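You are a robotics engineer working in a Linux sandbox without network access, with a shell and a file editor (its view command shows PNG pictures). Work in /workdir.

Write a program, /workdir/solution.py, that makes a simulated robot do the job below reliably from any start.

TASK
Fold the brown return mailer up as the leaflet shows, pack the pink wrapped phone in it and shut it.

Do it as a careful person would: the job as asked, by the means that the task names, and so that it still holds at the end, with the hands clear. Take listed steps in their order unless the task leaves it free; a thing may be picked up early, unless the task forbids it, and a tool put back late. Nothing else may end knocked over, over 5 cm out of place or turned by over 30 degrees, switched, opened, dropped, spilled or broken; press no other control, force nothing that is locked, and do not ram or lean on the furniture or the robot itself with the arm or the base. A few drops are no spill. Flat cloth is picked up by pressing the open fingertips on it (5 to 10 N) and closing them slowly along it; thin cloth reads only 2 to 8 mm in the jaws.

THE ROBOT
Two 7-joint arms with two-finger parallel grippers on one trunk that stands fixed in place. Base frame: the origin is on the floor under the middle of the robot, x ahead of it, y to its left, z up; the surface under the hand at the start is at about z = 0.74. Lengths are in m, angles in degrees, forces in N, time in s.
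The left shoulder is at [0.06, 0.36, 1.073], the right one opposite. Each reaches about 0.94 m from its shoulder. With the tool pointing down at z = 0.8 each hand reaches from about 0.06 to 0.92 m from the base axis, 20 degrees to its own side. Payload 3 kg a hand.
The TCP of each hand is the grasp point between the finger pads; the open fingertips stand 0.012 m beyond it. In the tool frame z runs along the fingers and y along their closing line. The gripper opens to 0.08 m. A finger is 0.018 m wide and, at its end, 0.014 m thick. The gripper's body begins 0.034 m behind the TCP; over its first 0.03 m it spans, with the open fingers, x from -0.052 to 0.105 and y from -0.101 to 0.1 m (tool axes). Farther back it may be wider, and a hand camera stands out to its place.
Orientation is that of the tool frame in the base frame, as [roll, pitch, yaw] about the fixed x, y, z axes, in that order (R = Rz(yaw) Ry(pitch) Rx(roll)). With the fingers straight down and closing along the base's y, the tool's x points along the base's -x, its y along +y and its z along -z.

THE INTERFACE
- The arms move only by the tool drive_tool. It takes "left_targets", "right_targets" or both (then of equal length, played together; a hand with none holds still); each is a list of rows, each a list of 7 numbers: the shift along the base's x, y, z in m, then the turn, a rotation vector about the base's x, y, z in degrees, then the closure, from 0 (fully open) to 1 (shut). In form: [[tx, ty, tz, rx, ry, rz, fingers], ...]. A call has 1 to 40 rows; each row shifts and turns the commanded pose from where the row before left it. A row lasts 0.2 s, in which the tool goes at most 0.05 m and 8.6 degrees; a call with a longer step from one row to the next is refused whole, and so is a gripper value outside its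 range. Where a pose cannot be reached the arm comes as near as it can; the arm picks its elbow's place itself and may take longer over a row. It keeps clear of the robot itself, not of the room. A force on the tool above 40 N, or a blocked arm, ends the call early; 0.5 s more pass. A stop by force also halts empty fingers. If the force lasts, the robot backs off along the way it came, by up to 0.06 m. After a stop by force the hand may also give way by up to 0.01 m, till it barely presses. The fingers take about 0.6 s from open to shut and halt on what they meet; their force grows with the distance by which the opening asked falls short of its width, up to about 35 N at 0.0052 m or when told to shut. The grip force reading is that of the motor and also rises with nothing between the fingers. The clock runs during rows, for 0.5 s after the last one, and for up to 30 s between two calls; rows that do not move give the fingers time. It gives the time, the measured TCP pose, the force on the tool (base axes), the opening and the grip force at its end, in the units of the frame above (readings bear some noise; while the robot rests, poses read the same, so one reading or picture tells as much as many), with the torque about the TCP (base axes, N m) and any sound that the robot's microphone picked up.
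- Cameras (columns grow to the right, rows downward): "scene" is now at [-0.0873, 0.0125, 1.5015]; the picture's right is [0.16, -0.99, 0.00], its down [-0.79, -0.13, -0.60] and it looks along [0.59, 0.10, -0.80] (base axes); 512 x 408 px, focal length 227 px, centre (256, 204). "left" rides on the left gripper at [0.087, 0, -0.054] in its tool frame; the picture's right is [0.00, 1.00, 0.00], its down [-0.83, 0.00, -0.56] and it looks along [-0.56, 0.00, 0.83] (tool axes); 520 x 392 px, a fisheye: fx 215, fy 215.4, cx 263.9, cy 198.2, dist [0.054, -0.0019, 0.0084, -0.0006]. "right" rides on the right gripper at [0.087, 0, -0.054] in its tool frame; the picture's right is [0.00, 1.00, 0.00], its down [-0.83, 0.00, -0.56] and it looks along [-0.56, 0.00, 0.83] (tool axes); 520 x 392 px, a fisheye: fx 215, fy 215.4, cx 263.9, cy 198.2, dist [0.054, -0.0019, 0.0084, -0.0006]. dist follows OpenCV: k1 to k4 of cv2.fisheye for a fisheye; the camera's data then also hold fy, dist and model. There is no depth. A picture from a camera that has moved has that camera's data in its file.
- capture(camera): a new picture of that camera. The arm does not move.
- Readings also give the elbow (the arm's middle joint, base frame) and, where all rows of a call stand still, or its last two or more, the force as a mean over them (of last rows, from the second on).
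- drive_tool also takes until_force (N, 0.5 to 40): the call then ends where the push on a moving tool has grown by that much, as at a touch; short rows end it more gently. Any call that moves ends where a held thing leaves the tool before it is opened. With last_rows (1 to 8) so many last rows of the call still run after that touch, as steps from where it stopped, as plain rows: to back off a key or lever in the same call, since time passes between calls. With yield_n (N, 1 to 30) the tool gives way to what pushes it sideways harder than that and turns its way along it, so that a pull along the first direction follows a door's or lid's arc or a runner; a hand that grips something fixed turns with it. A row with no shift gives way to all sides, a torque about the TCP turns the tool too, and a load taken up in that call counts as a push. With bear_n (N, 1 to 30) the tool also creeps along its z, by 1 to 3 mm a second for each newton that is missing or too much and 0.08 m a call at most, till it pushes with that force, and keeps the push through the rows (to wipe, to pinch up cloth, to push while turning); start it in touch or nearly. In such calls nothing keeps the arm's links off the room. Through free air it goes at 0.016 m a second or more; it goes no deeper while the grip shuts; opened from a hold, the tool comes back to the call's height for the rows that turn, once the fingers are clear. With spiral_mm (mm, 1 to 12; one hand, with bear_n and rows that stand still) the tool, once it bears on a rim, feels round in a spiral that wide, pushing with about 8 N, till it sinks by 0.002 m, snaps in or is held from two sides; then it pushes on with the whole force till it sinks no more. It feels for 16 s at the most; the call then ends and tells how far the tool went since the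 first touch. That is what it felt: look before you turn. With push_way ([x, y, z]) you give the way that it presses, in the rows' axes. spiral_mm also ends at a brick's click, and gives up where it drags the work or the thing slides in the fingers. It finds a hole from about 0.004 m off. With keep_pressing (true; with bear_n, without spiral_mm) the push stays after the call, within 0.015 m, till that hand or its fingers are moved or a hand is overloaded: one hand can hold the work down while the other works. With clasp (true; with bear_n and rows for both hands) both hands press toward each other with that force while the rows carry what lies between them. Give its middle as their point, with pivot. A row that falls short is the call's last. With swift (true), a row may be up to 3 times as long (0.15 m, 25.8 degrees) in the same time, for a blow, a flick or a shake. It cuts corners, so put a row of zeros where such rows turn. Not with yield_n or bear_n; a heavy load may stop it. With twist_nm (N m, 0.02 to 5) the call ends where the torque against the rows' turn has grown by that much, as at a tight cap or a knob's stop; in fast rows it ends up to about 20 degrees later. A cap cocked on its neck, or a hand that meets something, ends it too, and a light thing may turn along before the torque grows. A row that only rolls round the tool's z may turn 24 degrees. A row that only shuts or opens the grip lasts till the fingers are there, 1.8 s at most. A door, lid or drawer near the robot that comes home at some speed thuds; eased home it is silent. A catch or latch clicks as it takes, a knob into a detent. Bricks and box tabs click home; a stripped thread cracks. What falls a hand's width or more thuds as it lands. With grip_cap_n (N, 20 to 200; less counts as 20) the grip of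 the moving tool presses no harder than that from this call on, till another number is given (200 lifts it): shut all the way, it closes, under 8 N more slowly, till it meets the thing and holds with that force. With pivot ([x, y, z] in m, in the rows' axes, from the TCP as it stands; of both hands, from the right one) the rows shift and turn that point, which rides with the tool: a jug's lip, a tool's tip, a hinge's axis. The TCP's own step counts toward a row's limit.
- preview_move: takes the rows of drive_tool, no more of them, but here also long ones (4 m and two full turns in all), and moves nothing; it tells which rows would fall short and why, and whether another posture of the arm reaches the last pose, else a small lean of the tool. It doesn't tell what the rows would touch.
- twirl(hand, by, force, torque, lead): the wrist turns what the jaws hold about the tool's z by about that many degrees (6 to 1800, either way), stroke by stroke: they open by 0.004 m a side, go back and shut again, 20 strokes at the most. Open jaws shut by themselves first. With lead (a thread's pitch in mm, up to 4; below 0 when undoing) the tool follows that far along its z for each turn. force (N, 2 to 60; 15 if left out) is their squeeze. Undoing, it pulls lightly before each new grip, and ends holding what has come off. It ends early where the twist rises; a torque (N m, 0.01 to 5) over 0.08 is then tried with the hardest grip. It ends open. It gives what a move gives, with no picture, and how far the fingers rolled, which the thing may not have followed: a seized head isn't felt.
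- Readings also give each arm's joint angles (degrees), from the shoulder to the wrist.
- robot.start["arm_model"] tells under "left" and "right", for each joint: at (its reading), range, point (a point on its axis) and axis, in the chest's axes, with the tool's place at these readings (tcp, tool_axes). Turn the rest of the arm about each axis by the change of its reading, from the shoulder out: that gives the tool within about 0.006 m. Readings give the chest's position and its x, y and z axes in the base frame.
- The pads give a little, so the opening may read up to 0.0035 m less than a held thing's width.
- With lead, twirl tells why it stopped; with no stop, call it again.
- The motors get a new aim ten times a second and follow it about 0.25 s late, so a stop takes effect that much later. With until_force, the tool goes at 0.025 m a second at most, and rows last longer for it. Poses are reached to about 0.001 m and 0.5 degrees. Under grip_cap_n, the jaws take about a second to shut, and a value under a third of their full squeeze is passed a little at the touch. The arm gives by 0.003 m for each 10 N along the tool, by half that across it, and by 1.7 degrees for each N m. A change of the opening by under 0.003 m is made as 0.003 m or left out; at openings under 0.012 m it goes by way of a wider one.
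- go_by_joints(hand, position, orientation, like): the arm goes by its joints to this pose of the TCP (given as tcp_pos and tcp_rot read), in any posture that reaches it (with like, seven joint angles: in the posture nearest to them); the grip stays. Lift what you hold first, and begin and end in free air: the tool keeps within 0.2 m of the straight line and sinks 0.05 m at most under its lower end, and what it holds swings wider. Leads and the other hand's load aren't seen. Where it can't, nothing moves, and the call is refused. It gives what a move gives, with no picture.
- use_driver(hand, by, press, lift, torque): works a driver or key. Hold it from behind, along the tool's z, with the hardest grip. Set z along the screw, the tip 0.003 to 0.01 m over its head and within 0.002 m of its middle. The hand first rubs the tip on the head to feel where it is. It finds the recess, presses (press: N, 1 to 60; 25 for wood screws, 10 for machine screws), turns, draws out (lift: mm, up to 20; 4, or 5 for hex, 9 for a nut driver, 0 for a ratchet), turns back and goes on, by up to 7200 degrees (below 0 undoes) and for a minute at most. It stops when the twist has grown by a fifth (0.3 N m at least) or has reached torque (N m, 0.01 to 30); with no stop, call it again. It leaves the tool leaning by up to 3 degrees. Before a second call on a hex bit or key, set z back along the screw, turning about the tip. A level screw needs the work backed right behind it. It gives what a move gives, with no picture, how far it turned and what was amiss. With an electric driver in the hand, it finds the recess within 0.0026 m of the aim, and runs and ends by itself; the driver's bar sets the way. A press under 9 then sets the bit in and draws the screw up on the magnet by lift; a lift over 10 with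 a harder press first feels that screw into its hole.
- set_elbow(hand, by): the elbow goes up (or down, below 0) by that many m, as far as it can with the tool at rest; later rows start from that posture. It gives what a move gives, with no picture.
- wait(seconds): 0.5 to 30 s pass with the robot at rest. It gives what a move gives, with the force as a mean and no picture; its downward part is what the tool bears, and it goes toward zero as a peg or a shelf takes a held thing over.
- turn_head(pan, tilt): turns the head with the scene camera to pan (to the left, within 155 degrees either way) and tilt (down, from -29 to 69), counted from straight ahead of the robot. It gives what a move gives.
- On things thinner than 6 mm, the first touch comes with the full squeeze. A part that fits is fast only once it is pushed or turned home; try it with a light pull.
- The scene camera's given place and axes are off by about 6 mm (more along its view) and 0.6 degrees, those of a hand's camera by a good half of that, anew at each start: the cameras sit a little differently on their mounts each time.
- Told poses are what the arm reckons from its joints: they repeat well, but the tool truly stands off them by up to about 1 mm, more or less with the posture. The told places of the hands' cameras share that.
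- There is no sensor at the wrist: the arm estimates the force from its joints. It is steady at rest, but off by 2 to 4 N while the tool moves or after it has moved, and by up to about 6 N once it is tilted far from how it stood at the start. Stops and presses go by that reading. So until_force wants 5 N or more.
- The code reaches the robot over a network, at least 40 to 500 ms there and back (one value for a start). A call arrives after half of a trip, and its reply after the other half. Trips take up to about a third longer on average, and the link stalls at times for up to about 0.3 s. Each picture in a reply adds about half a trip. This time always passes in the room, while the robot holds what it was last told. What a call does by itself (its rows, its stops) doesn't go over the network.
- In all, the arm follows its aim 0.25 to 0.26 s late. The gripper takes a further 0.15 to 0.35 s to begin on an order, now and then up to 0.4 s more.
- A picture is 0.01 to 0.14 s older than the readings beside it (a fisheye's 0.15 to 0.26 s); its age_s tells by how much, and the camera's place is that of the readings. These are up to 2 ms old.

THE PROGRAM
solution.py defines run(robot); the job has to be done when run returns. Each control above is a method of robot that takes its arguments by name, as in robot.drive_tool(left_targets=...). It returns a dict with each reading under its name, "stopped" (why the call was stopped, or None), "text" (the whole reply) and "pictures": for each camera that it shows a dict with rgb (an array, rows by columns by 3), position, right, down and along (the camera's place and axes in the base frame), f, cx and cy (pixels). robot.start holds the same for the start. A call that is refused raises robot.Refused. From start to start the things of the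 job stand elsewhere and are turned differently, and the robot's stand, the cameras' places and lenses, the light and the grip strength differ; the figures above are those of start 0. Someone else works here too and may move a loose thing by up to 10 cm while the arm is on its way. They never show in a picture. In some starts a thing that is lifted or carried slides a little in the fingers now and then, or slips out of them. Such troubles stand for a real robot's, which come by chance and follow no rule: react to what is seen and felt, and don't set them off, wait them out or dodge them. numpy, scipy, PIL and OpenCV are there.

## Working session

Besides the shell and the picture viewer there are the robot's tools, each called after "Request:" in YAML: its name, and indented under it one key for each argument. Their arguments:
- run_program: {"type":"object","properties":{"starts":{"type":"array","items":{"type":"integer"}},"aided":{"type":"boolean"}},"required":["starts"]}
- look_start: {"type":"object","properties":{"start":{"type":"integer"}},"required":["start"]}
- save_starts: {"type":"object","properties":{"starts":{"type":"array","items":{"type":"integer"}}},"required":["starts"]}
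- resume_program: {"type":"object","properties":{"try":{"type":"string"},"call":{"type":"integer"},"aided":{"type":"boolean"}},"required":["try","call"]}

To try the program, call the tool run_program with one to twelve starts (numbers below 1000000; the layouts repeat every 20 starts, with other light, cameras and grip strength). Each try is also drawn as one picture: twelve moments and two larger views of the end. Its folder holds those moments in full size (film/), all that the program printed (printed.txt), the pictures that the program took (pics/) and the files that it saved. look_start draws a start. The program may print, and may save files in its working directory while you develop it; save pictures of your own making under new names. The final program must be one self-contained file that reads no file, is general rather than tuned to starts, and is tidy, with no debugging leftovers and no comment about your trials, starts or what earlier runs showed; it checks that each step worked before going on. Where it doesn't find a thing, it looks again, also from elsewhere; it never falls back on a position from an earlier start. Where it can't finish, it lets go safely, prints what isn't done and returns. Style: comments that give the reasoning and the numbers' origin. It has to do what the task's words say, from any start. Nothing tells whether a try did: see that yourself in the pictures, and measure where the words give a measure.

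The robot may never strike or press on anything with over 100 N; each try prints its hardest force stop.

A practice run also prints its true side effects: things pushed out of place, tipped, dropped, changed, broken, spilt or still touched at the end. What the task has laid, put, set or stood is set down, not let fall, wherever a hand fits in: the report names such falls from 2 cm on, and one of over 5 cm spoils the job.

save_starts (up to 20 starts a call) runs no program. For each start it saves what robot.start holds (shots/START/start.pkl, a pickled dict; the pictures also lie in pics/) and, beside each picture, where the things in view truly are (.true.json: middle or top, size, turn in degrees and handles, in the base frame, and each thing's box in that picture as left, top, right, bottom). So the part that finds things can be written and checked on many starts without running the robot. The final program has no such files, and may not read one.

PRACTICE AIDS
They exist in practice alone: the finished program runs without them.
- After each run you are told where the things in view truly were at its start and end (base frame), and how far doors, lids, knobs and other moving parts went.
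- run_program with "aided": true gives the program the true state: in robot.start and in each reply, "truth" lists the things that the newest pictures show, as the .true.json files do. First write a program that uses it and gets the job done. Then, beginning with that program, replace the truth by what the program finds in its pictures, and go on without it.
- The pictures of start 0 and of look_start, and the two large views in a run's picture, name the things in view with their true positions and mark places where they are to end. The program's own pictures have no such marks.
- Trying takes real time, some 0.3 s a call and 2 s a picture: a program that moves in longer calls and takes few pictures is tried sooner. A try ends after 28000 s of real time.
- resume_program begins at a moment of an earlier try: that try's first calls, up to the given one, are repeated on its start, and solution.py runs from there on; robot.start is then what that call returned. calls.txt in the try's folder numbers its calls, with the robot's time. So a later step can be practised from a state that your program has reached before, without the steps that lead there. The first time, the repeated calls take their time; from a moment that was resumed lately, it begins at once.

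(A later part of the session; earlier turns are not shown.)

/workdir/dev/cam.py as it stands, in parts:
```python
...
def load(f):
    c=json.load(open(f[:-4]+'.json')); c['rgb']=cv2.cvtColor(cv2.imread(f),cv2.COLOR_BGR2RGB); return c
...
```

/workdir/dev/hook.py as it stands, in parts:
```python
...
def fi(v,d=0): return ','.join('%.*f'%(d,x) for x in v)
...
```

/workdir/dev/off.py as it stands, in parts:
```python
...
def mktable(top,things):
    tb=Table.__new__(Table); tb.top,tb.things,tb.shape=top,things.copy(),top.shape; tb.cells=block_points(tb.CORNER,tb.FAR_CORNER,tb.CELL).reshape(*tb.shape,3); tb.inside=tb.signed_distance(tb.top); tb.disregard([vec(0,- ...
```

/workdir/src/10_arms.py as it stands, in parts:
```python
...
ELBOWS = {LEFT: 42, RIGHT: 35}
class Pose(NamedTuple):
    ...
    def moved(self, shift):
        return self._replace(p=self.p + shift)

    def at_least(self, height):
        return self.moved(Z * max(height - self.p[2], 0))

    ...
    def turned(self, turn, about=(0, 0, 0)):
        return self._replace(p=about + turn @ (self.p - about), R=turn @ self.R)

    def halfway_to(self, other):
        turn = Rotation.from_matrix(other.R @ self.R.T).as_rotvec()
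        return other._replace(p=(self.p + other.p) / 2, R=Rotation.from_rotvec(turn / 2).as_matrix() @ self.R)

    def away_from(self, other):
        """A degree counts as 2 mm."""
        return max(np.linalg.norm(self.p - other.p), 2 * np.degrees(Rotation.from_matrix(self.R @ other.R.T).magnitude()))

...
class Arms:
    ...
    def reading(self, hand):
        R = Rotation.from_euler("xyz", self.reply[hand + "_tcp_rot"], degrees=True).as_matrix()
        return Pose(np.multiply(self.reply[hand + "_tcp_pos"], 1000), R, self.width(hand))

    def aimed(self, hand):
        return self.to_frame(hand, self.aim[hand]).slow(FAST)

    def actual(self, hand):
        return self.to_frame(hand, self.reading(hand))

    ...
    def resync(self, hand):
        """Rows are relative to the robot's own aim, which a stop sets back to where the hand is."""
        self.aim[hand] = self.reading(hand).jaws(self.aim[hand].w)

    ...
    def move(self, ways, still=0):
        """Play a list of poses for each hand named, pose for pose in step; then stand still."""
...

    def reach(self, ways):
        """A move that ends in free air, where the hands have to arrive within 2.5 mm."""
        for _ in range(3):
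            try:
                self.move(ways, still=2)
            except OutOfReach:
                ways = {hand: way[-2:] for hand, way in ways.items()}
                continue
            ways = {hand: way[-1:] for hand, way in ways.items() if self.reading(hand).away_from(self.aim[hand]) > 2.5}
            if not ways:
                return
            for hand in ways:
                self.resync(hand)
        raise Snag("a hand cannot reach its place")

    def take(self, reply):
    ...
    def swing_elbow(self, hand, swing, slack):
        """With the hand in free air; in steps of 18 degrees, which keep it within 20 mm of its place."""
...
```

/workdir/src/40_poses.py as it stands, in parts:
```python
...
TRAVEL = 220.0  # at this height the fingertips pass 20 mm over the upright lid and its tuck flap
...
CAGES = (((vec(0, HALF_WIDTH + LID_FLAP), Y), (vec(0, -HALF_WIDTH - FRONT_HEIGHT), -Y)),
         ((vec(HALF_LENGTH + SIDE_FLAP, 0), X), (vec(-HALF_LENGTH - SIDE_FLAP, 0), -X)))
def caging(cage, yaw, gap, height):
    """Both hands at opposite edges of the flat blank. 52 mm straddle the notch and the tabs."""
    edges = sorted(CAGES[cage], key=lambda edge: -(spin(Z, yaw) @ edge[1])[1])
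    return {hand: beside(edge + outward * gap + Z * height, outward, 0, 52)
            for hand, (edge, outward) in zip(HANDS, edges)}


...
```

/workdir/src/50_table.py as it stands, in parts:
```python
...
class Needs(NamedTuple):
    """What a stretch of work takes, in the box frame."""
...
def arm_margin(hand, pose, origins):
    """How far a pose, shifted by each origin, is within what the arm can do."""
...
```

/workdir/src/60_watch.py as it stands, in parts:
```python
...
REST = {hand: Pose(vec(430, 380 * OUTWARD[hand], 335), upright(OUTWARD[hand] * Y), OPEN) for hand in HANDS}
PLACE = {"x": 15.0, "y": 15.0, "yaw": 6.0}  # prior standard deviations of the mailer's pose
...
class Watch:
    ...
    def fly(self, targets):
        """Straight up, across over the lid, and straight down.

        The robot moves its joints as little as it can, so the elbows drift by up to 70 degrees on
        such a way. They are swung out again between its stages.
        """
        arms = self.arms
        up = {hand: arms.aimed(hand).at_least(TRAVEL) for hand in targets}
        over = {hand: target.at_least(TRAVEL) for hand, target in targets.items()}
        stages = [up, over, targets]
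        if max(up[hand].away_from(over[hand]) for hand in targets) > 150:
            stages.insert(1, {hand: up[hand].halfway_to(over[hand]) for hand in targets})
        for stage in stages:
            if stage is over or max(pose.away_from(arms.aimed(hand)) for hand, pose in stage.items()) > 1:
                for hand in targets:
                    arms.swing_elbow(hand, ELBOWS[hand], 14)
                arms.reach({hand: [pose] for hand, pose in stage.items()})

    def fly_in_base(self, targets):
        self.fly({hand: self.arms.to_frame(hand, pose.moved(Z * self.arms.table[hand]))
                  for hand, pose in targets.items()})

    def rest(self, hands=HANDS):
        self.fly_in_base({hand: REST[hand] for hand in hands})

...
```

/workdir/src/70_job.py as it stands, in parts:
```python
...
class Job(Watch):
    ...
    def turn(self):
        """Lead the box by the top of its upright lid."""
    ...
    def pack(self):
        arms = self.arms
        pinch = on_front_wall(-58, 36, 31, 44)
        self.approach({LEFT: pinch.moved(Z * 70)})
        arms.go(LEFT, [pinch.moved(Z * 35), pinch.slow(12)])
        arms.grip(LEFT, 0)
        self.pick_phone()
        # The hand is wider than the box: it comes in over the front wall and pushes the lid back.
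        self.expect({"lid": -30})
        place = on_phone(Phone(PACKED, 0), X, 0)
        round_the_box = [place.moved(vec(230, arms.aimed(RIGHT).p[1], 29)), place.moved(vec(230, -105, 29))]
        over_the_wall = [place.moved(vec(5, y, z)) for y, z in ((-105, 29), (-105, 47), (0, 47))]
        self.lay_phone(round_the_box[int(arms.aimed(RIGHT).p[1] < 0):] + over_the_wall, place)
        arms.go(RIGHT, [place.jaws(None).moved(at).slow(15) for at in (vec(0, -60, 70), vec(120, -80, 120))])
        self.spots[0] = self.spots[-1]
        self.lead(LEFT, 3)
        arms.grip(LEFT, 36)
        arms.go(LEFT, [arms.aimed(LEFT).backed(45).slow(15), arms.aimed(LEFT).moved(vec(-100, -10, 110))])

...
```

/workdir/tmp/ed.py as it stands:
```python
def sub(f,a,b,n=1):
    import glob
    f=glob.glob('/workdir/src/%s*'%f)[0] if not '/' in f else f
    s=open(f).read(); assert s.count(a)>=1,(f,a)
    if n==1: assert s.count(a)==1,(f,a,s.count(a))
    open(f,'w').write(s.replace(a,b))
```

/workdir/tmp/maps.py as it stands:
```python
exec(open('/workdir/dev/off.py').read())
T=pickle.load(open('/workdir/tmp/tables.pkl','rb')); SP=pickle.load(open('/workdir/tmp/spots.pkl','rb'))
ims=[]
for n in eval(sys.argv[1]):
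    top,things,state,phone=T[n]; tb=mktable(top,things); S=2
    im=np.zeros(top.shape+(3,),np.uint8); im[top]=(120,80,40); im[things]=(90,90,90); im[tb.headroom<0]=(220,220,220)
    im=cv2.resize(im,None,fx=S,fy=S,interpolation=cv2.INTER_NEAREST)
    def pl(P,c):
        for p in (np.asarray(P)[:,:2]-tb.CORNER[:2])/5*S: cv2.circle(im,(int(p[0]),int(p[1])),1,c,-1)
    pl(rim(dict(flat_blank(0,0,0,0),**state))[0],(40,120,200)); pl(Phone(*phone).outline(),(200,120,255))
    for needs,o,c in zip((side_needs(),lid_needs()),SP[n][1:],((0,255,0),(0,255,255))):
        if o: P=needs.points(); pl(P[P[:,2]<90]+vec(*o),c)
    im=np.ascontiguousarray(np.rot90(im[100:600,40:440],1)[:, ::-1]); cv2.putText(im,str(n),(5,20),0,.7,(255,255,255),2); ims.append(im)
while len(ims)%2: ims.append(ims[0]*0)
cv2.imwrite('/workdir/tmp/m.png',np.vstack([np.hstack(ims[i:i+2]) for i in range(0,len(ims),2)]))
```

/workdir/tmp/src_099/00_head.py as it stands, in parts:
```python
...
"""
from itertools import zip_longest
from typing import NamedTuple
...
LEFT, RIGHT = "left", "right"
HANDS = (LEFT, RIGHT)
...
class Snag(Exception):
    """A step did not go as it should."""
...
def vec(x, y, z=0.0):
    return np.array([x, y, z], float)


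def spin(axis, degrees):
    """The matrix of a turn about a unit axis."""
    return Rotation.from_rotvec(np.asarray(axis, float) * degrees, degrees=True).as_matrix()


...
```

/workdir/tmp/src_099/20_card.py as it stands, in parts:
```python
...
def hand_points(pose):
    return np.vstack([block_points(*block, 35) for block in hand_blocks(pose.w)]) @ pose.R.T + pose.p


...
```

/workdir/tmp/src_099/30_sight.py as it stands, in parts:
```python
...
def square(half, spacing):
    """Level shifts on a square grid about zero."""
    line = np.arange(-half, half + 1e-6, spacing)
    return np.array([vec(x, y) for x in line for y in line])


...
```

```bash
cd /workdir; cat dev/sim.py dev/job.py; cat src/20_card.py
```

```text
# offline kinematic rehearsal of the job
exec(open('/workdir/dev/off.py').read()); exec(open('/workdir/dev/kin.py').read())
import inspect
LIM=np.array(MODEL[LEFT]['range'])
def cyls(hand,q,w):
    P,A,p,R=chain(hand,q); f=(P[3]-P[4]); f/=np.linalg.norm(f); n=-OUTWARD[hand]*np.sign(MODEL[hand]['axis'][5][1])*A[5]; z=R[:,2]; W=P[4]; F=P[6]
    f=-A[4]*np.sign(-A[4]@f)
    return [(W-50*n,W+122*n,46),(W+85*n,W+50*n+190*f,36),(W+190*f,W+384*f,58),(F+50*z,F-82*z,44),(W,F,42),(P[3]-75*A[3],P[3]+75*A[3],60)],Pose(p,R,w)
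def cyl_sdf(c,pts,rnd=12):
    a,b,r=c; L=np.linalg.norm(b-a); u=(b-a)/L; d=pts-(a+b)/2; ax=d@u; D=np.column_stack([np.abs(ax)-L/2,np.linalg.norm(d-ax[:,None]*u,axis=1)-r])+rnd
    return np.linalg.norm(np.maximum(D,0),axis=1)+np.minimum(D.max(1),0)-rnd
_an=np.radians(np.arange(0,360,20))
def cyl_pts(c):
    a,b,r=c; u=(b-a)/np.linalg.norm(b-a); v=np.cross(u,[.3,.5,.8]); v/=np.linalg.norm(v); ring=np.outer(np.cos(_an),v)+np.outer(np.sin(_an),np.cross(u,v))
    return np.vstack([a+(r-12)*ring,b+(r-12)*ring,a+r/3*ring,b+r/3*ring]+[p+r*ring for p in np.linspace(a+12*u,b-12*u,8)])
def blockdist(pose,pts):
    l=((pts-pose.p)@pose.R)[:,None]; B=np.delete(hand_blocks(pose.w),3,0); D=np.maximum(B[:,0]-l,l-B[:,1]); return np.linalg.norm(np.maximum(D,0),axis=2)+np.minimum(D.max(2),0)
def link7(p): return (p.p-100*p.R[:,2],p.p-158*p.R[:,2],44)
def surf(pose): return np.vstack([np.vstack([block_points(*b,14) for b in np.delete(hand_blocks(pose.w),3,0)])@pose.R.T+pose.p,cyl_pts(link7(pose))])
def clearance(q,w):
    (a,pa),(b,pb)=(cyls(h,q[h],w[h]) for h in HANDS)
    if np.linalg.norm(pa.p-pb.p)>420: return 99,'',99,''
    sa,sb=surf(pa),surf(pb); A=np.vstack([sa]+[cyl_pts(c) for c in a]); B=np.vstack([sb]+[cyl_pts(c) for c in b])
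    g=min([(cyl_sdf(c,B).min(),'L%d'%i) for i,c in enumerate(a)]+[(cyl_sdf(c,A).min(),'R%d'%i) for i,c in enumerate(b)])
    d,e=np.r_[blockdist(pa,sb).min(0),cyl_sdf(link7(pa),sb).min()],np.r_[blockdist(pb,sa).min(0),cyl_sdf(link7(pb),sa).min()]
    return (*g,min(d.min(),e.min()),'%d.%d'%(d.argmin(),e.argmin()))
class Fake:
    class Refused(Exception): pass
    def __init__(s,q=None):
        s.q={h:np.array(MODEL[h]['at'],float) for h in HANDS}; s.w={h:80. for h in HANDS}; s.t=0; s.rec=[]; s.short={}
        s.start=dict(s.reply(),arm_model=MODEL)
    def reply(s):
        d=dict(t=s.t,stopped=None,text='click')
        for h in HANDS:
            _,_,p,R=chain(h,s.q[h]); d.update({h+'_tcp_pos':list(p/1000),h+'_tcp_rot':list(Rotation.from_matrix(R).as_euler('xyz',degrees=True)),h+'_gripper_width':s.w[h]/1000,h+'_ft_force':np.zeros(3),h+'_joint angles':list(s.q[h])})
        return d
    def where(s):
        f=sys._getframe(2); out=[]
        while f:
            if f.f_code.co_qualname.startswith(('Job.','Watch.')) and f.f_code.co_name not in('until','run','<lambda>','fly','fly_in_base','plan'): out.append('%s:%d'%(f.f_code.co_name,f.f_lineno-f.f_code.co_firstlineno))
            f=f.f_back
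        return '<'.join(out[:2])
    def drive_tool(s,**kw):
        rows={h:kw[h+'_targets'] for h in HANDS if h+'_targets' in kw}; n=len(next(iter(rows.values()))); wh=s.where(); aim={h:chain(h,s.q[h])[2:] for h in rows}
        for i in range(n):
            for h in rows:
                r=rows[h][i]; p,R=aim[h]; aim[h]=p+np.multiply(r[:3],1000),Rotation.from_rotvec(r[3:6],degrees=True).as_matrix()@R
                if any(r[:6]):
                    s.q[h]=track(h,s.q[h],*aim[h],n=2); _,_,p,R=chain(h,s.q[h]); e=max(np.linalg.norm(p-aim[h][0]),2*np.degrees(Rotation.from_matrix(R@aim[h][1].T).magnitude()))
                    if e>1.5: s.short[wh,h]=max(e,s.short.get((wh,h),0))
                s.w[h]=80*(1-r[6])
            if i%2==0 or i==n-1: s.rec.append((wh,{h:s.q[h].copy() for h in HANDS},dict(s.w)))
        s.t+=.2*n+.8; return s.reply()
    def go_by_joints(s,hand,position,orientation,like):
        a,b=s.q[hand],np.array(like); p=chain(hand,a)[2]; dev=max(np.linalg.norm(chain(hand,a+(b-a)*k)[2]-p) for k in(.25,.5,.75,1))
        s.devs=getattr(s,'devs',[])+['%s%d/%d(%s)'%(hand[0],a[2],dev,s.where())]*int(dev>28); s.q[hand]=b; s.t+=2; s.swings=getattr(s,'swings',0)+1; return s.reply()
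    def set_elbow(s,hand,by):
        q=s.q[hand]; P,_,p,R=chain(hand,q); sw=swivel(hand,q); sw0=sw; z=P[3][2]+1000*by
        for _ in range(30):
            sw+=3*np.sign(sw0)*-np.sign(by)
            if by>0 and abs(sw)<5: break
            def res(q): _,_,pc,Rc=chain(hand,q); return np.r_[pc-p,200*(Rc-R).ravel(),3*wrap(swivel(hand,q)-sw)]
            o=least_squares(res,q,bounds=(LIM+[.5,-.5]).T,max_nfev=20)
            if o.cost>1: break
            q=o.x
            if by<0 and chain(hand,q)[0][3][2]<z: break
        s.devs=getattr(s,'devs',[])+['%s:sw%d>%d'%(hand[0],sw0,sw)]*int(by<0); s.q[hand]=q; s.t+=2; return s.reply()
    def wait(s,seconds): s.t+=seconds; return s.reply()
class Open:
    def best_spot(s,needs,liked): return liked
class Sim(Job):
    def __init__(s,robot,n):
        super().__init__(robot); top,things,state,phone=TABLES[n]; s.phone=Phone(*phone); s.table=mktable(top,things); s.first=dict(flat_blank(0,0,0,740),**state)
    def capture(s,cameras=0): return []
    def survey(s):
        arms=s.arms; arms.reach({hand: [arms.aimed(hand)._replace(p=vec(430, arms.aimed(hand).p[1], 335)), REST[hand]] for hand in HANDS})
        s.believe(s.first); s.look_out(0)
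        try: s.feel_table()
        except Snag: pass
        s.look_out(90)
    def plan(s): super().plan(); s.given=[fi(o[:2]) for n,o in s.spots]
    given=None
    def look(s): s.look_out(0); s.loose.clear()
    def approach(s,targets,**k): s.hover(targets,**k)
    def holds_phone(s): return True
    def raise_front(s): super().raise_front(); s.believe(dict(s.box,y=s.box['y']+22))
    def raise_back(s): super().raise_back(); s.believe(dict(s.box,y=s.box['y']-28))
    def pack(s): super().pack(); s.phone=Phone(s.arms.origin,0)
def find_phone(views,floor): return JOB.phone
TABLES=pickle.load(open('/workdir/tmp/tables.pkl','rb'))
def rehearse(n,show=True,qlim=2.5,clim=14,hlim=1):
    global JOB
    r=Fake(); JOB=Sim(r,n)
    try: JOB.run()
    except Snag as e: print('SNAG',JOB.undone,e)
    print(n,JOB.given)
    worst={}
    for wh,q,w in r.rec:
        d=worst.setdefault(wh,{})
        for h in HANDS:
            m=np.minimum(q[h]-LIM[:,0],LIM[:,1]-q[h]); j=m.argmin()
            if m[j]<min(qlim,d.get(h,(99,))[0]): d[h]=(m[j],'%s q%d=%.0f'%(h[0],j+1,q[h][j]))
            if (wh,h) in r.short: d['s'+h]=(0,'SHORT %s %.0f'%(h[0],r.short[wh,h]))
        c,k,hh,hk=clearance(q,w)
        if c<min(clim,d.get('c',(99,))[0]): d['c']=(c,'gap %.0f %s'%(c,k))
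        if hh<min(hlim,d.get('h',(99,))[0]): d['h']=(hh,'hh %.0f %s'%(hh,hk))
    last=None
    for wh,d in worst.items():
        t='; '.join(v[1] for v in d.values())
        if d and show and t!=last: print(' ',wh,t)
        last=t
    return r
if __name__=='__main__':
    for a in sys.argv[2:]: exec(a)
    for sp in eval(sys.argv[1]):
        r=rehearse(sp); print('  t%.0f'%r.t,r.swings,*r.devs,flush=True)
# ---- development runner ----
import pickle, base64, zlib, traceback
TN={'base':'base','front':'fwall','back':'bwall','lid':'lid','tuck':'tuck'}
for s_,n_ in((1,'R'),(-1,'L')):
    for a_,b_ in(('outer','out'),('top','top'),('inner','inn'),('front ear','fear'),('back ear','bear'),('wing','wing')): TN[named(a_,s_)]=n_+b_
def truestate(T,box):
    m=T['brown return mailer']; s=dict(box,x=1000*m['centre'][0],y=1000*m['centre'][1],yaw=m['yaw'])
    for k,n in TN.items():
        if n in T and 'now' in T[n]: s[k]=T[n]['now']
    s['base']=max(0,np.degrees(np.arcsin(np.clip((1000*m['centre'][2]-741.4)/51.5,-1,1))))
    if s['base']<1.5: s['base']=0
    s['back']-=s['base']; d=spin(Z,s['yaw'])@Y*51.5*(1-cos(s['base'])); s['x']-=d[0]; s['y']-=d[1]
    return s
CHEAT=False; STOP=None; RESUME=None; TRACE=False; RELOOK=False
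class Dev(Job):
    def look(self):
        loose=set(self.loose)
        try: super().look()
        except Snag as e:
            print('  look failed',e)
            if not CHEAT: raise
        T=self.robot.T; b=self.box
        if 'brown return mailer' in T:
            t=truestate(T,b)
            KEY={3:['front'],4:['back'],6:ears_of(1),7:ears_of(-1),11:['wing +1'],12:['wing -1','tuck'],13:['lid']}.get(self.stage,[])
            print(' %d:n%d'%(self.stage,self.robot.n-1+self.n0),fi([b[k] for k in PLACE]),'err '+fi([b['x']-t['x'],b['y']-t['y'],wrap(b['yaw']-t['yaw'])],1) if apart(b,t)>2.5 else '','s%.2f'%self.support if self.support<.8 else '',
                  ' '.join('%s=%d/%d'%(TN[k],round(b[k]),round(t[k])) for k in CREASES if k in KEY or abs(b[k]-t[k])>(12 if self.stage>7 else 6)),end=';')
            if CHEAT and (apart(b,t)>4 or max(abs(b[k]-t[k]) for k in CREASES)>8): self.believe(t); self.loose.clear(); print('   cheat')
        else: print('  look n%d t%.0f'%(self.robot.n-1,self.arms.reply['t']),fi([b[k] for k in PLACE]),'s%.2f'%self.support,' '.join('%s=%d'%(TN[k],round(b[k])) for k in CREASES if k in loose))
        if TRACE: print('   ',jt(self.arms))
        self.snap()
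    support=0
    def locate(self,views):
        self.dump('locate',views); r=super().locate(views); self.support=r.support() if r else 0; return r
    def dump(self,tag,views):
        with open('looks.pkl','ab') as f: pickle.dump(dict(tag=tag,n=self.robot.n-1,box=self.box,loose=set(self.loose),mounts={k:v.copy() for k,v in self.mounts.items()}),f)
    def approach(self,targets,**kw):
        b=self.box
        try: super().approach(targets,**kw)
        finally: self.dump('approach',self.views)
        if 'brown return mailer' in self.robot.T:
            t=truestate(self.robot.T,b); e=lambda b:fi([b['x']-t['x'],b['y']-t['y'],wrap(b['yaw']-t['yaw'])],1)
            if apart(self.box,t)>3: print('  glance',e(b),'->',e(self.box),end=';')
    def snap(self):
        d={k:v for k,v in self.__dict__.items() if k not in('robot','arms','views','table','spots','phone')}
        d=dict(job=d,table=self.table.__dict__,phone=tuple(self.phone),spots=[(n.yaw,len(n.hands),o) for n,o in self.spots],arms=dict(table=self.arms.table,aim={h:tuple(p) for h,p in self.arms.aim.items()}))
        d['table']={k:v for k,v in d['table'].items() if k in('things','top','shape')}
        pickle.dump(d,open('snap_%d.pkl'%(self.robot.n-1+self.n0),'wb'))
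    n0=0
    def restore(self,d):
        self.__dict__.update(d['job']); self.box.setdefault('base',0.0); self.phone=Phone(*d['phone']); self.believe(self.box)
        tb=self.table=Table.__new__(Table); tb.__dict__.update(d['table']); tb.cells=block_points(tb.CORNER,tb.FAR_CORNER,tb.CELL).reshape(*tb.shape,3); tb.inside=tb.signed_distance(tb.top); tb.disregard([vec(0,-750)[None]],1)
        N={(n.yaw,len(n.hands)):n for n in(wall_needs(),side_needs(),lid_needs())}; self.spots=[(N[y,k],o) for y,k,o in d['spots']]
        self.arms.table=d['arms']['table']; self.arms.aim={h:Pose(*p) for h,p in d['arms']['aim'].items()}
    def until(self,what,done,step,**kw):
        self.stage=getattr(self,'stage',0)+1
        if self.stage<self.skip: return
        if STOP and self.stage>STOP: raise SystemExit
        super().until(what,done,step,**kw)
        if self.stage==1: print('  spots',[fi(o[:2]) for n,o in self.spots],'tab',fi(self.arms.table.values(),1)); self.snap()
    skip=0
def run(robot):
    robot=Spy(robot); job=Dev(robot)
    if RESUME:
        d=pickle.loads(zlib.decompress(base64.b64decode(RESUME[1]))); job.restore(d); job.skip=job.stage; job.stage=0; job.n0=RESUME[0]
        k=3-len(job.spots); job.spots=[job.spots[0]]*k+job.spots
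    try:
        if RESUME and RELOOK: job.look()
        job.run(); print('DONE')
    except SystemExit: pass
    except (Snag,robot.Refused) as e: print('NOT DONE',job.undone,e); job.let_go()
    except Exception: print(traceback.format_exc()[-900:])
    pass
# ---------------------------------------------------------------------------------------------
# The mailer and the hands as shapes
# ---------------------------------------------------------------------------------------------

# Sizes of the blank, measured in rectified pictures of it. The creases lie at mid thickness.
HALF_CARD = 1.5
HALF_LENGTH = 93.3  # middle of the base to a side wall's crease
HALF_WIDTH = 51.5  # middle of the base to the front or back wall's crease
FRONT_HEIGHT = 44.0
BACK_HEIGHT = 45.0
EAR_CREASE = 90.0
OUTER_HEIGHT, TOP_WIDTH, INNER_HEIGHT = 45.1, 6.8, 41.3  # the three strips of a side wall
SIDE_FLAP = OUTER_HEIGHT + TOP_WIDTH + INNER_HEIGHT
LID_DEPTH = 99.8
WING_CREASE = 82.0
TUCK_DEPTH = 39.0
LID_FLAP = BACK_HEIGHT + LID_DEPTH + TUCK_DEPTH
SIDES = (1, -1)


class Panel(NamedTuple):
    """Its plane has u along its crease and v away from it; way turns the parent's axes to these."""

    parent: str
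    crease: tuple
    way: float
    outline: list


def named(part, side):
    return f"{part} {side:+d}"


def mirrored(half):
    return half + [(-u, v) for u, v in reversed(half)]


def make_panels():
    def strip(half, depth):
        return mirrored([(half, 0), (half, depth)])

    # The blank can rock about its back crease, so base and back wall are each hinged to the table.
    panels = {
        "base": Panel(None, (0, HALF_WIDTH), 180, strip(HALF_LENGTH, 2 * HALF_WIDTH)),
        "front": Panel("base", (0, 2 * HALF_WIDTH), 0, mirrored(
            [(EAR_CREASE, 0), (EAR_CREASE, FRONT_HEIGHT), (11, FRONT_HEIGHT), (7, 37), (2, 34)])),
        "back": Panel(None, (0, HALF_WIDTH), 0, strip(EAR_CREASE, BACK_HEIGHT)),
        "lid": Panel("back", (0, BACK_HEIGHT), 0, strip(WING_CREASE, LID_DEPTH)),
        "tuck": Panel("lid", (0, LID_DEPTH), 0, mirrored(
            [(76, 0), (76, 17), (73, 28), (65, 36), (54, TUCK_DEPTH)])),
    }
    ear = [(1.6, 0), (42.6, 0), (42.6, 22), (28, 46), (1.6, 46)]
    wing = [(1, 0), (93, 0), (81, 34), (42, 34), (20, 23), (8, 13)]
    inner = mirrored([(48, 0), (46, INNER_HEIGHT), (10, INNER_HEIGHT), (9, 46)])
    for s in SIDES:
        outer, top = named("outer", s), named("top", s)
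        panels.update({
            outer: Panel("base", (-s * HALF_LENGTH, HALF_WIDTH), 90 * s, strip(51, OUTER_HEIGHT)),
            top: Panel(outer, (0, OUTER_HEIGHT), 0, strip(50, TOP_WIDTH)),
            named("inner", s): Panel(top, (0, TOP_WIDTH), 0, inner),
            named("front ear", s): Panel("front", (-s * EAR_CREASE, 0), 90 * s, [(s * u, v) for u, v in ear]),
            named("back ear", s): Panel("back", (s * EAR_CREASE, 0), -90 * s, [(-s * u, v) for u, v in ear]),
            named("wing", s): Panel("lid", (s * WING_CREASE, 0), -90 * s, [(-s * u, v) for u, v in wing]),
        })
    return panels


PANELS = make_panels()
CREASES = list(PANELS)  # each goes by the name of the panel that it turns


def lineage(name):
    return [name] + lineage(PANELS[name].parent) if name else []


def rim_samples(spacing=5.0):
    """Points along every outline: their panel, place and tangent, and the panel's creases."""
    owner, place, tangent = [], [], []
    for index, panel in enumerate(PANELS.values()):
        corners = np.array([vec(u, v) for u, v in panel.outline])
        for a, b in zip(corners, np.roll(corners, -1, axis=0)):
            count = int(np.ceil(np.linalg.norm(b - a) / spacing))
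            # The corner itself has no one tangent; it serves only for drawing.
            for share in np.r_[0, (np.arange(count) + 0.5) / count]:
                owner.append(index)
                place.append(a + share * (b - a))
                tangent.append((b - a) / np.linalg.norm(b - a) * (share > 0))
    return np.array(owner), np.array(place), np.array(tangent)


RIM_OWNER, RIM_PLACE, RIM_TANGENT = rim_samples()
RIM_STARTS = np.flatnonzero(np.diff(RIM_OWNER)) + 1
# MOVES[panel, crease]: whether turning the crease carries the panel along.
MOVES = np.array([[crease in lineage(name) for crease in CREASES] for name in PANELS])


def flat_blank(x, y, yaw, z):
    """A state of the mailer: its pose and each crease's angle."""
    return dict(dict.fromkeys(CREASES, 0.0), x=x, y=y, z=z, yaw=yaw)


def panel_frames(state):
    """Origins and axes of all panels in the base frame."""
    frames = {None: (vec(state["x"], state["y"], state["z"] + HALF_CARD), spin(Z, state["yaw"]))}
    for name, panel in PANELS.items():
        origin, axes = frames[panel.parent]
        a, b = panel.way, state[name]
        bend = np.array([[cos(a), -sin(a) * cos(b), sin(a) * sin(b)],
                         [sin(a), cos(a) * cos(b), -cos(a) * sin(b)],
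                         [0, sin(b), cos(b)]])
        frames[name] = (origin + axes @ vec(*panel.crease), axes @ bend)
    origins, axes = zip(*(frames[name] for name in PANELS))
    return np.array(origins), np.array(axes)


def on_panel(state, name, u, v):
    """A point of a panel, in the box frame."""
    origins, axes = panel_frames(dict(state, x=0, y=0, z=0, yaw=0))
    index = list(PANELS).index(name)
    return origins[index] + axes[index] @ vec(u, v)


def rim(state):
    """The rim samples in the base frame, with their tangents and their panels' normals."""
    origins, axes = panel_frames(state)
    own = axes[RIM_OWNER]
    return (origins[RIM_OWNER] + np.einsum("nij,nj->ni", own, RIM_PLACE),
            np.einsum("nij,nj->ni", own, RIM_TANGENT), own[:, :, 2])


def hand_blocks(width):
    """A hand as blocks (low corner, high corner) in its tool frame."""
    half = width / 2
    blocks = [((-32, -102, -100), (32, 102, -44)), ((-22, -102, -44), (22, 102, -34)),  # body
              ((-52, -17, -83), (-26, 17, -42)),  # the box opposite the camera
              ((-50, -50, -270), (50, 50, -100)),  # wrist
              ((-9, half, -6), (9, half + 14, TIP)), ((-9, -half - 14, -6), (9, -half, TIP)),
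              ((-11, half + 2, -34), (11, half + 26, -6)), ((-11, -half - 26, -34), (11, -half - 2, -6)),
              ((30, -18, -80), (105, 18, -44))]  # camera; must stay last
    return np.array(blocks, float)


def block_points(low, high, spacing):
    lines = [np.linspace(a, b, int(np.ceil((b - a) / spacing)) + 1) for a, b in zip(low, high)]
    return np.stack(np.meshgrid(*lines), axis=-1).reshape(-1, 3)


def hand_points(pose):
    return np.vstack([block_points(*block, 35) for block in hand_blocks(pose.w)]) @ pose.R.T + pose.p


def lowest(points, cell=15):
    """Of the points over each cell of the table, the lowest."""
    points = points[np.argsort(points[:, 2])]
    return points[np.unique(np.floor(points[:, :2] / cell), axis=0, return_index=True)[1]]
```

```bash
cd /workdir; export OMP_NUM_THREADS=1; cat > /tmp/e.py <<'EOF'
exec(open('tmp/ed.py').read())
sub('60','''        arms = self.arms
        up = {hand: arms.aimed(hand).at_least(TRAVEL) for hand in targets}
        over = {hand: target.at_least(TRAVEL) for hand, target in targets.items()}
        stages = [up, over, targets]
        if max(up[hand].away_from(over[hand]) for hand in targets) > 150:
            stages.insert(1, {hand: up[hand].halfway_to(over[hand]) for hand in targets})
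        for stage in stages:
            if stage is over or max(pose.away_from(arms.aimed(hand)) for hand, pose in stage.items()) > 1:
                for hand in targets:
                    arms.swing_elbow(hand, ELBOWS[hand], 14)
                arms.reach({hand: [pose] for hand, pose in stage.items()})
''','''        arms = self.arms
        up = {hand: self.aloft(hand, arms.aimed(hand)) for hand in targets}
        over = {hand: self.aloft(hand, target) for hand, target in targets.items()}
        stages = [up, over, targets]
        if max(up[hand].away_from(over[hand]) for hand in targets) > 150:
            stages.insert(1, {hand: self.aloft(hand, up[hand].halfway_to(over[hand])) for hand in targets})
        for stage in stages:
            if stage is over or max(pose.away_from(arms.aimed(hand)) for hand, pose in stage.items()) > 1:
                for hand in targets:
                    arms.swing_elbow(hand, ELBOWS[hand], 14)
                arms.reach({hand: [pose] for hand, pose in stage.items()}, 2.5 if stage is targets else 30)

    def aloft(self, hand, pose):
        """At the height for travel, and shifted by the least that leaves it within the arm's reach."""
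        arms, pose, shifts = self.arms, pose.at_least(TRAVEL), square(150, 10)
        margin = arm_margin(hand, pose.turned(arms.axes), arms.origin + shifts)
        return pose.moved(shifts[np.argmax(np.minimum(margin, 8) - 0.2 * np.linalg.norm(shifts, axis=1))] @ arms.axes)
''')
sub('10','''    def reach(self, ways):
        """A move that ends in free air, where the hands have to arrive within 2.5 mm."""
        for _ in range(3):
            try:
                self.move(ways, still=2)
            except OutOfReach:
                ways = {hand: way[-2:] for hand, way in ways.items()}
                continue
            ways = {hand: way[-1:] for hand, way in ways.items() if self.reading(hand).away_from(self.aim[hand]) > 2.5}
            if not ways:
                return
            for hand in ways:
                self.resync(hand)
        raise Snag("a hand cannot reach its place")
''','''    def reach(self, targets, within):
        """A move through free air, which an arm that falls short may go on with."""
        for _ in range(3):
            with suppress(OutOfReach):
                self.move({hand: [pose] for hand, pose in targets.items()}, still=2)
            targets = {hand: pose for hand, pose in targets.items() if self.actual(hand).away_from(pose) > within}
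            if not targets:
                return
            for hand in targets:
                self.resync(hand)
        raise Snag("a hand cannot reach its place")
''')
sub('60','arms.reach({hand: [pose] for hand, pose in stage.items()}, 2.5 if stage is targets else 30)','arms.reach(stage, 2.5 if stage is targets else 30)')
sub('60','''        arms.reach({hand: [arms.aimed(hand)._replace(p=vec(430, arms.aimed(hand).p[1], 335)), REST[hand]]
                    for hand in HANDS})
''','''        arms.reach({hand: arms.aimed(hand)._replace(p=vec(430, arms.aimed(hand).p[1], 335)) for hand in HANDS}, 30)
        arms.reach(REST, 30)
''')
sub('00','from itertools import','from contextlib import suppress\nfrom itertools import')
sub('70','arms.aimed(LEFT).moved(vec(-100, -10, 110))])','arms.aimed(LEFT).moved(vec(-100, 20, 110))])')
EOF
python3 /tmp/e.py; grep -n "reach(" src/*.py dev/sim.py; sed -i 's/arms=s.arms; arms.reach({hand: \[arms.aimed(hand)._replace(p=vec(430, arms.aimed(hand).p\[1\], 335)), REST\[hand\]\] for hand in HANDS})/arms=s.arms; arms.reach({hand: arms.aimed(hand)._replace(p=vec(430, arms.aimed(hand).p[1], 335)) for hand in HANDS},30); arms.reach(REST,30)/' dev/sim.py; (python3 dev/sim.py "[2,10,15,19]" > tmp/a.txt 2>&1 &  python3 dev/sim.py "[14,18,8,5]" > tmp/b.txt 2>&1; wait); cat tmp/a.txt tmp/b.txt
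```

```text
src/10_arms.py:164:    def reach(self, targets, within):
src/60_watch.py:65:                arms.reach(stage, 2.5 if stage is targets else 30)
src/60_watch.py:93:        arms.reach({hand: arms.aimed(hand)._replace(p=vec(430, arms.aimed(hand).p[1], 335)) for hand in HANDS}, 30)
src/60_watch.py:94:        arms.reach(REST, 30)
dev/sim.py:76:        arms=s.arms; arms.reach({hand: [arms.aimed(hand)._replace(p=vec(430, arms.aimed(hand).p[1], 335)), REST[hand]] for hand in HANDS})
2 ['410,110', '405,100', '370,120']
  look_out:5 l q2=-98
  hover:2<raise_back:4 r q7=118
  press_wall:6<raise_back:13 l q1=162
  press_wall:11<raise_back:13 l q1=163
  carry:11<lead:4 l q4=173
  fold_ears:17 l q4=173
  fold_ears:23 l q4=172
  fold_ears:25 r q3=163
  hover:2<fold_side:8 l q4=173
  roll_over:7<fold_side:27 l q1=163
  hover:2<pack:3 l q4=172
  lead:5<pack:15 l q4=173
  t771 91 r-3/41(hover:2<feel_table:9) r-8/46(look_out:5) r-25/46(look_out:5)
Trying again to slide the blank to a free spot: there is no room for the fingers at the blank's edges
Trying again to slide the blank to a free spot: there is no room for the fingers at the blank's edges
Trying again to slide the blank to a free spot: there is no room for the fingers at the blank's edges
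Trying again to slide the blank to a free spot: there is no room for the fingers at the blank's edges
Trying again to slide the blank to a free spot: there is no room for the fingers at the blank's edges
Trying again to slide the blank to a free spot: there is no room for the fingers at the blank's edges
Trying again to slide the blank to a free spot: there is no room for the fingers at the blank's edges
SNAG slide the blank to a free spot it does not work after several tries
10 ['430,110', '435,60', '390,90']
  hover:2<feel_table:9 l q4=173
  t72 12 r-3/36(hover:2<feel_table:9)
Trying again to pack the phone: a hand cannot reach its place
Trying again to pack the phone: a hand cannot reach its place
SNAG pack the phone a hand cannot reach its place
15 ['490,150', '525,120', '460,140']
  look_out:5 SHORT r 134; r q4=7
  hover:2<raise_back:4 r q7=117
  roll_over:4<fold_side:27 l q1=163
  roll_over:17<fold_side:27 l q1=162
  pick_phone:8<pack:6 SHORT r 14
  let_go:10 SHORT r 3
  t632 84
Trying again to slide the blank to a free spot: there is no room for the fingers at the blank's edges
Trying again to slide the blank to a free spot: there is no room for the fingers at the blank's edges
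Trying again to slide the blank to a free spot: there is no room for the fingers at the blank's edges
Trying again to slide the blank to a free spot: there is no room for the fingers at the blank's edges
Trying again to slide the blank to a free spot: there is no room for the fingers at the blank's edges
Trying again to slide the blank to a free spot: there is no room for the fingers at the blank's edges
Trying again to slide the blank to a free spot: there is no room for the fingers at the blank's edges
SNAG slide the blank to a free spot it does not work after several tries
19 ['420,110', '415,110', '370,90']
  t72 12
Trying again to slide the blank to a free spot: there is no room for the fingers at the blank's edges
Trying again to slide the blank to a free spot: there is no room for the fingers at the blank's edges
Trying again to slide the blank to a free spot: there is no room for the fingers at the blank's edges
Trying again to slide the blank to a free spot: there is no room for the fingers at the blank's edges
Trying again to slide the blank to a free spot: there is no room for the fingers at the blank's edges
Trying again to slide the blank to a free spot: there is no room for the fingers at the blank's edges
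Trying again to slide the blank to a free spot: there is no room for the fingers at the blank's edges
SNAG slide the blank to a free spot it does not work after several tries
14 ['400,110', '405,90', '370,90']
  t77 14 r-3/38(hover:2<feel_table:9)
Trying again to find the mailer and the phone: there is no room on the table to work
Trying again to find the mailer and the phone: a hand cannot reach its place
Trying again to find the mailer and the phone: a hand cannot reach its place
Trying again to find the mailer and the phone: a hand cannot reach its place
SNAG find the mailer and the phone it does not work after several tries
18 None
   SHORT l 30; SHORT r 650; l q2=-98; gap -58 R5; hh -28 0.0; r q7=118
  t89 9
8 ['460,110', '465,130', '430,90']
  look_out:5 l q1=163
  hover:2<slide:10 l q4=173
  hover:2<raise_back:4 r q7=118
  roll_over:4<fold_side:27 l q1=163
  hover:2<pack:3 l q1=163
  hover:2<fold_wing:6 l q1=163
  fold_wing:8 l q1=162
  t832 106 r6/37(look_out:5) r-17/58(look_out:5)
5 ['450,110', '455,80', '420,90']
  look_out:5 l q1=163
  hover:2<slide:10 SHORT r 5
  raise_front:18 r q3=163
  raise_front:25 r q3=162
  raise_front:27 r q3=163
  roll_over:4<fold_side:27 l q1=163
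  hover:2<pack:3 l q1=163
  t814 96 r-40/31(look_out:5)
```

```bash
cd /workdir; export OMP_NUM_THREADS=1; cat > tmp/cg.py <<'EOF'
exec(open('/workdir/dev/off.py').read())
TABLES=pickle.load(open('/workdir/tmp/tables.pkl','rb'))
for n in range(20):
    top,things,state,phone=TABLES[n]; table=mktable(top,things); o=vec(state['x'],state['y'])[None]; yaw=state['yaw']; turn=spin(Z,yaw)
    out=[]
    for cage in range(len(CAGES)):
        poses=caging(cage,yaw,8,1)
        ang=np.degrees(np.arccos(abs((turn@poses[LEFT].R[:,0])[1])))
        if ang>68: continue
        t=' c%d a%.0f'%(cage,ang)
        for h,p in poses.items():
            t+=' %s thing %.0f arm %.0f @%s'%(h[0],table.margin(Needs(yaw,hand_points(p),[],[]),o)[0],arm_margin(h,p.turned(turn),o)[0],fi((o[0]+turn@p.p)[:2]))
        out.append(t)
    print(n,fi([state[k] for k in PLACE]),' |'.join(out))
EOF
python3 tmp/cg.py; python3 tmp/maps.py "[10,14,19,18]"
```

```text
0 511,178,48  c0 a48 l thing 335 arm -6 @324,347 r thing 30 arm 71 @595,103 | c1 a42 l thing 9 arm 188 @647,329 r thing 160 arm 160 @375,27
1 461,94,118  c0 a62 l thing 65 arm 230 @560,147 r thing 248 arm 23 @238,-24 | c1 a28 l thing 265 arm 41 @365,274 r thing 50 arm 208 @557,-86
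2 411,101,-28  c0 a28 l thing 25 arm 184 @529,324 r thing 140 arm 143 @358,2 | c1 a62 l thing 136 arm -28 @231,197 r thing -26 arm 132 @591,5
3 469,141,-39  c0 a39 l thing 40 arm 207 @628,337 r thing 145 arm 183 @398,54 | c1 a51 l thing 361 arm -4 @311,269 r thing 18 arm 99 @627,13
4 565,133,35  c0 a35 l thing 220 arm 80 @420,340 r thing 35 arm 81 @630,41 | c1 a55 l thing -68 arm 97 @732,250 r thing 141 arm 183 @398,16
5 392,106,-113  c0 a67 l thing 280 arm 34 @288,150 r thing -16 arm 104 @624,7 | c1 a23 l thing 70 arm 133 @472,293 r thing 152 arm 94 @312,-81
6 395,112,-115  c0 a65 l thing 181 arm 32 @293,160 r thing 17 arm 106 @624,5 | c1 a25 l thing 105 arm 141 @481,296 r thing 47 arm 94 @309,-72
7 461,134,-22  c0 a22 l thing 27 arm 208 @556,368 r thing 120 arm 204 @419,30 | c1 a68 l thing 327 arm -10 @272,210 r thing -40 arm 55 @650,58
8 449,175,-54  c0 a54 l thing -6 arm 181 @653,323 r thing 245 arm 143 @358,109 | c1 a36 l thing 280 arm -1 @329,340 r thing 52 arm 147 @569,10
9 415,143,180  c0 a0 l thing 195 arm 89 @415,256 r thing 65 arm 149 @415,-109
10 405,91,21  c0 a21 l thing 229 arm -12 @315,327 r thing 100 arm 229 @445,-14
11 435,-22,-21  c0 a21 l thing 65 arm 200 @525,214 r thing 100 arm 124 @395,-127
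12 493,55,-28  c0 a28 l thing 65 arm 217 @611,278 r thing 180 arm 206 @440,-44 | c1 a62 l thing 385 arm 51 @313,151 r thing 27 arm 87 @673,-41
13 504,242,-57  c0 a57 l thing -11 arm 121 @716,379 r thing 229 arm 133 @410,181 | c1 a33 l thing 282 arm 59 @393,413 r thing 17 arm 75 @615,71
14 422,246,-151  c0 a29 l thing 80 arm 32 @367,344 r thing -11 arm 157 @544,25 | c1 a61 l thing -36 arm 234 @600,345 r thing 180 arm 29 @244,147
15 594,60,30  c0 a30 l thing 183 arm 132 @468,278 r thing 172 arm 105 @650,-37 | c1 a60 l thing -19 arm 41 @770,162 r thing 416 arm 192 @418,-42
16 476,270,1  c0 a1 l thing 174 arm 157 @472,522 r thing 135 arm 112 @478,158
17 426,65,-17  c0 a17 l thing 146 arm 157 @500,306 r thing 130 arm 174 @393,-43
18 590,121,167  c0 a13 l thing 78 arm 205 @615,231 r thing 233 arm 240 @533,-125
19 358,84,-77  c1 a13 l thing 85 arm -6 @312,282 r thing 40 arm 138 @404,-114
```

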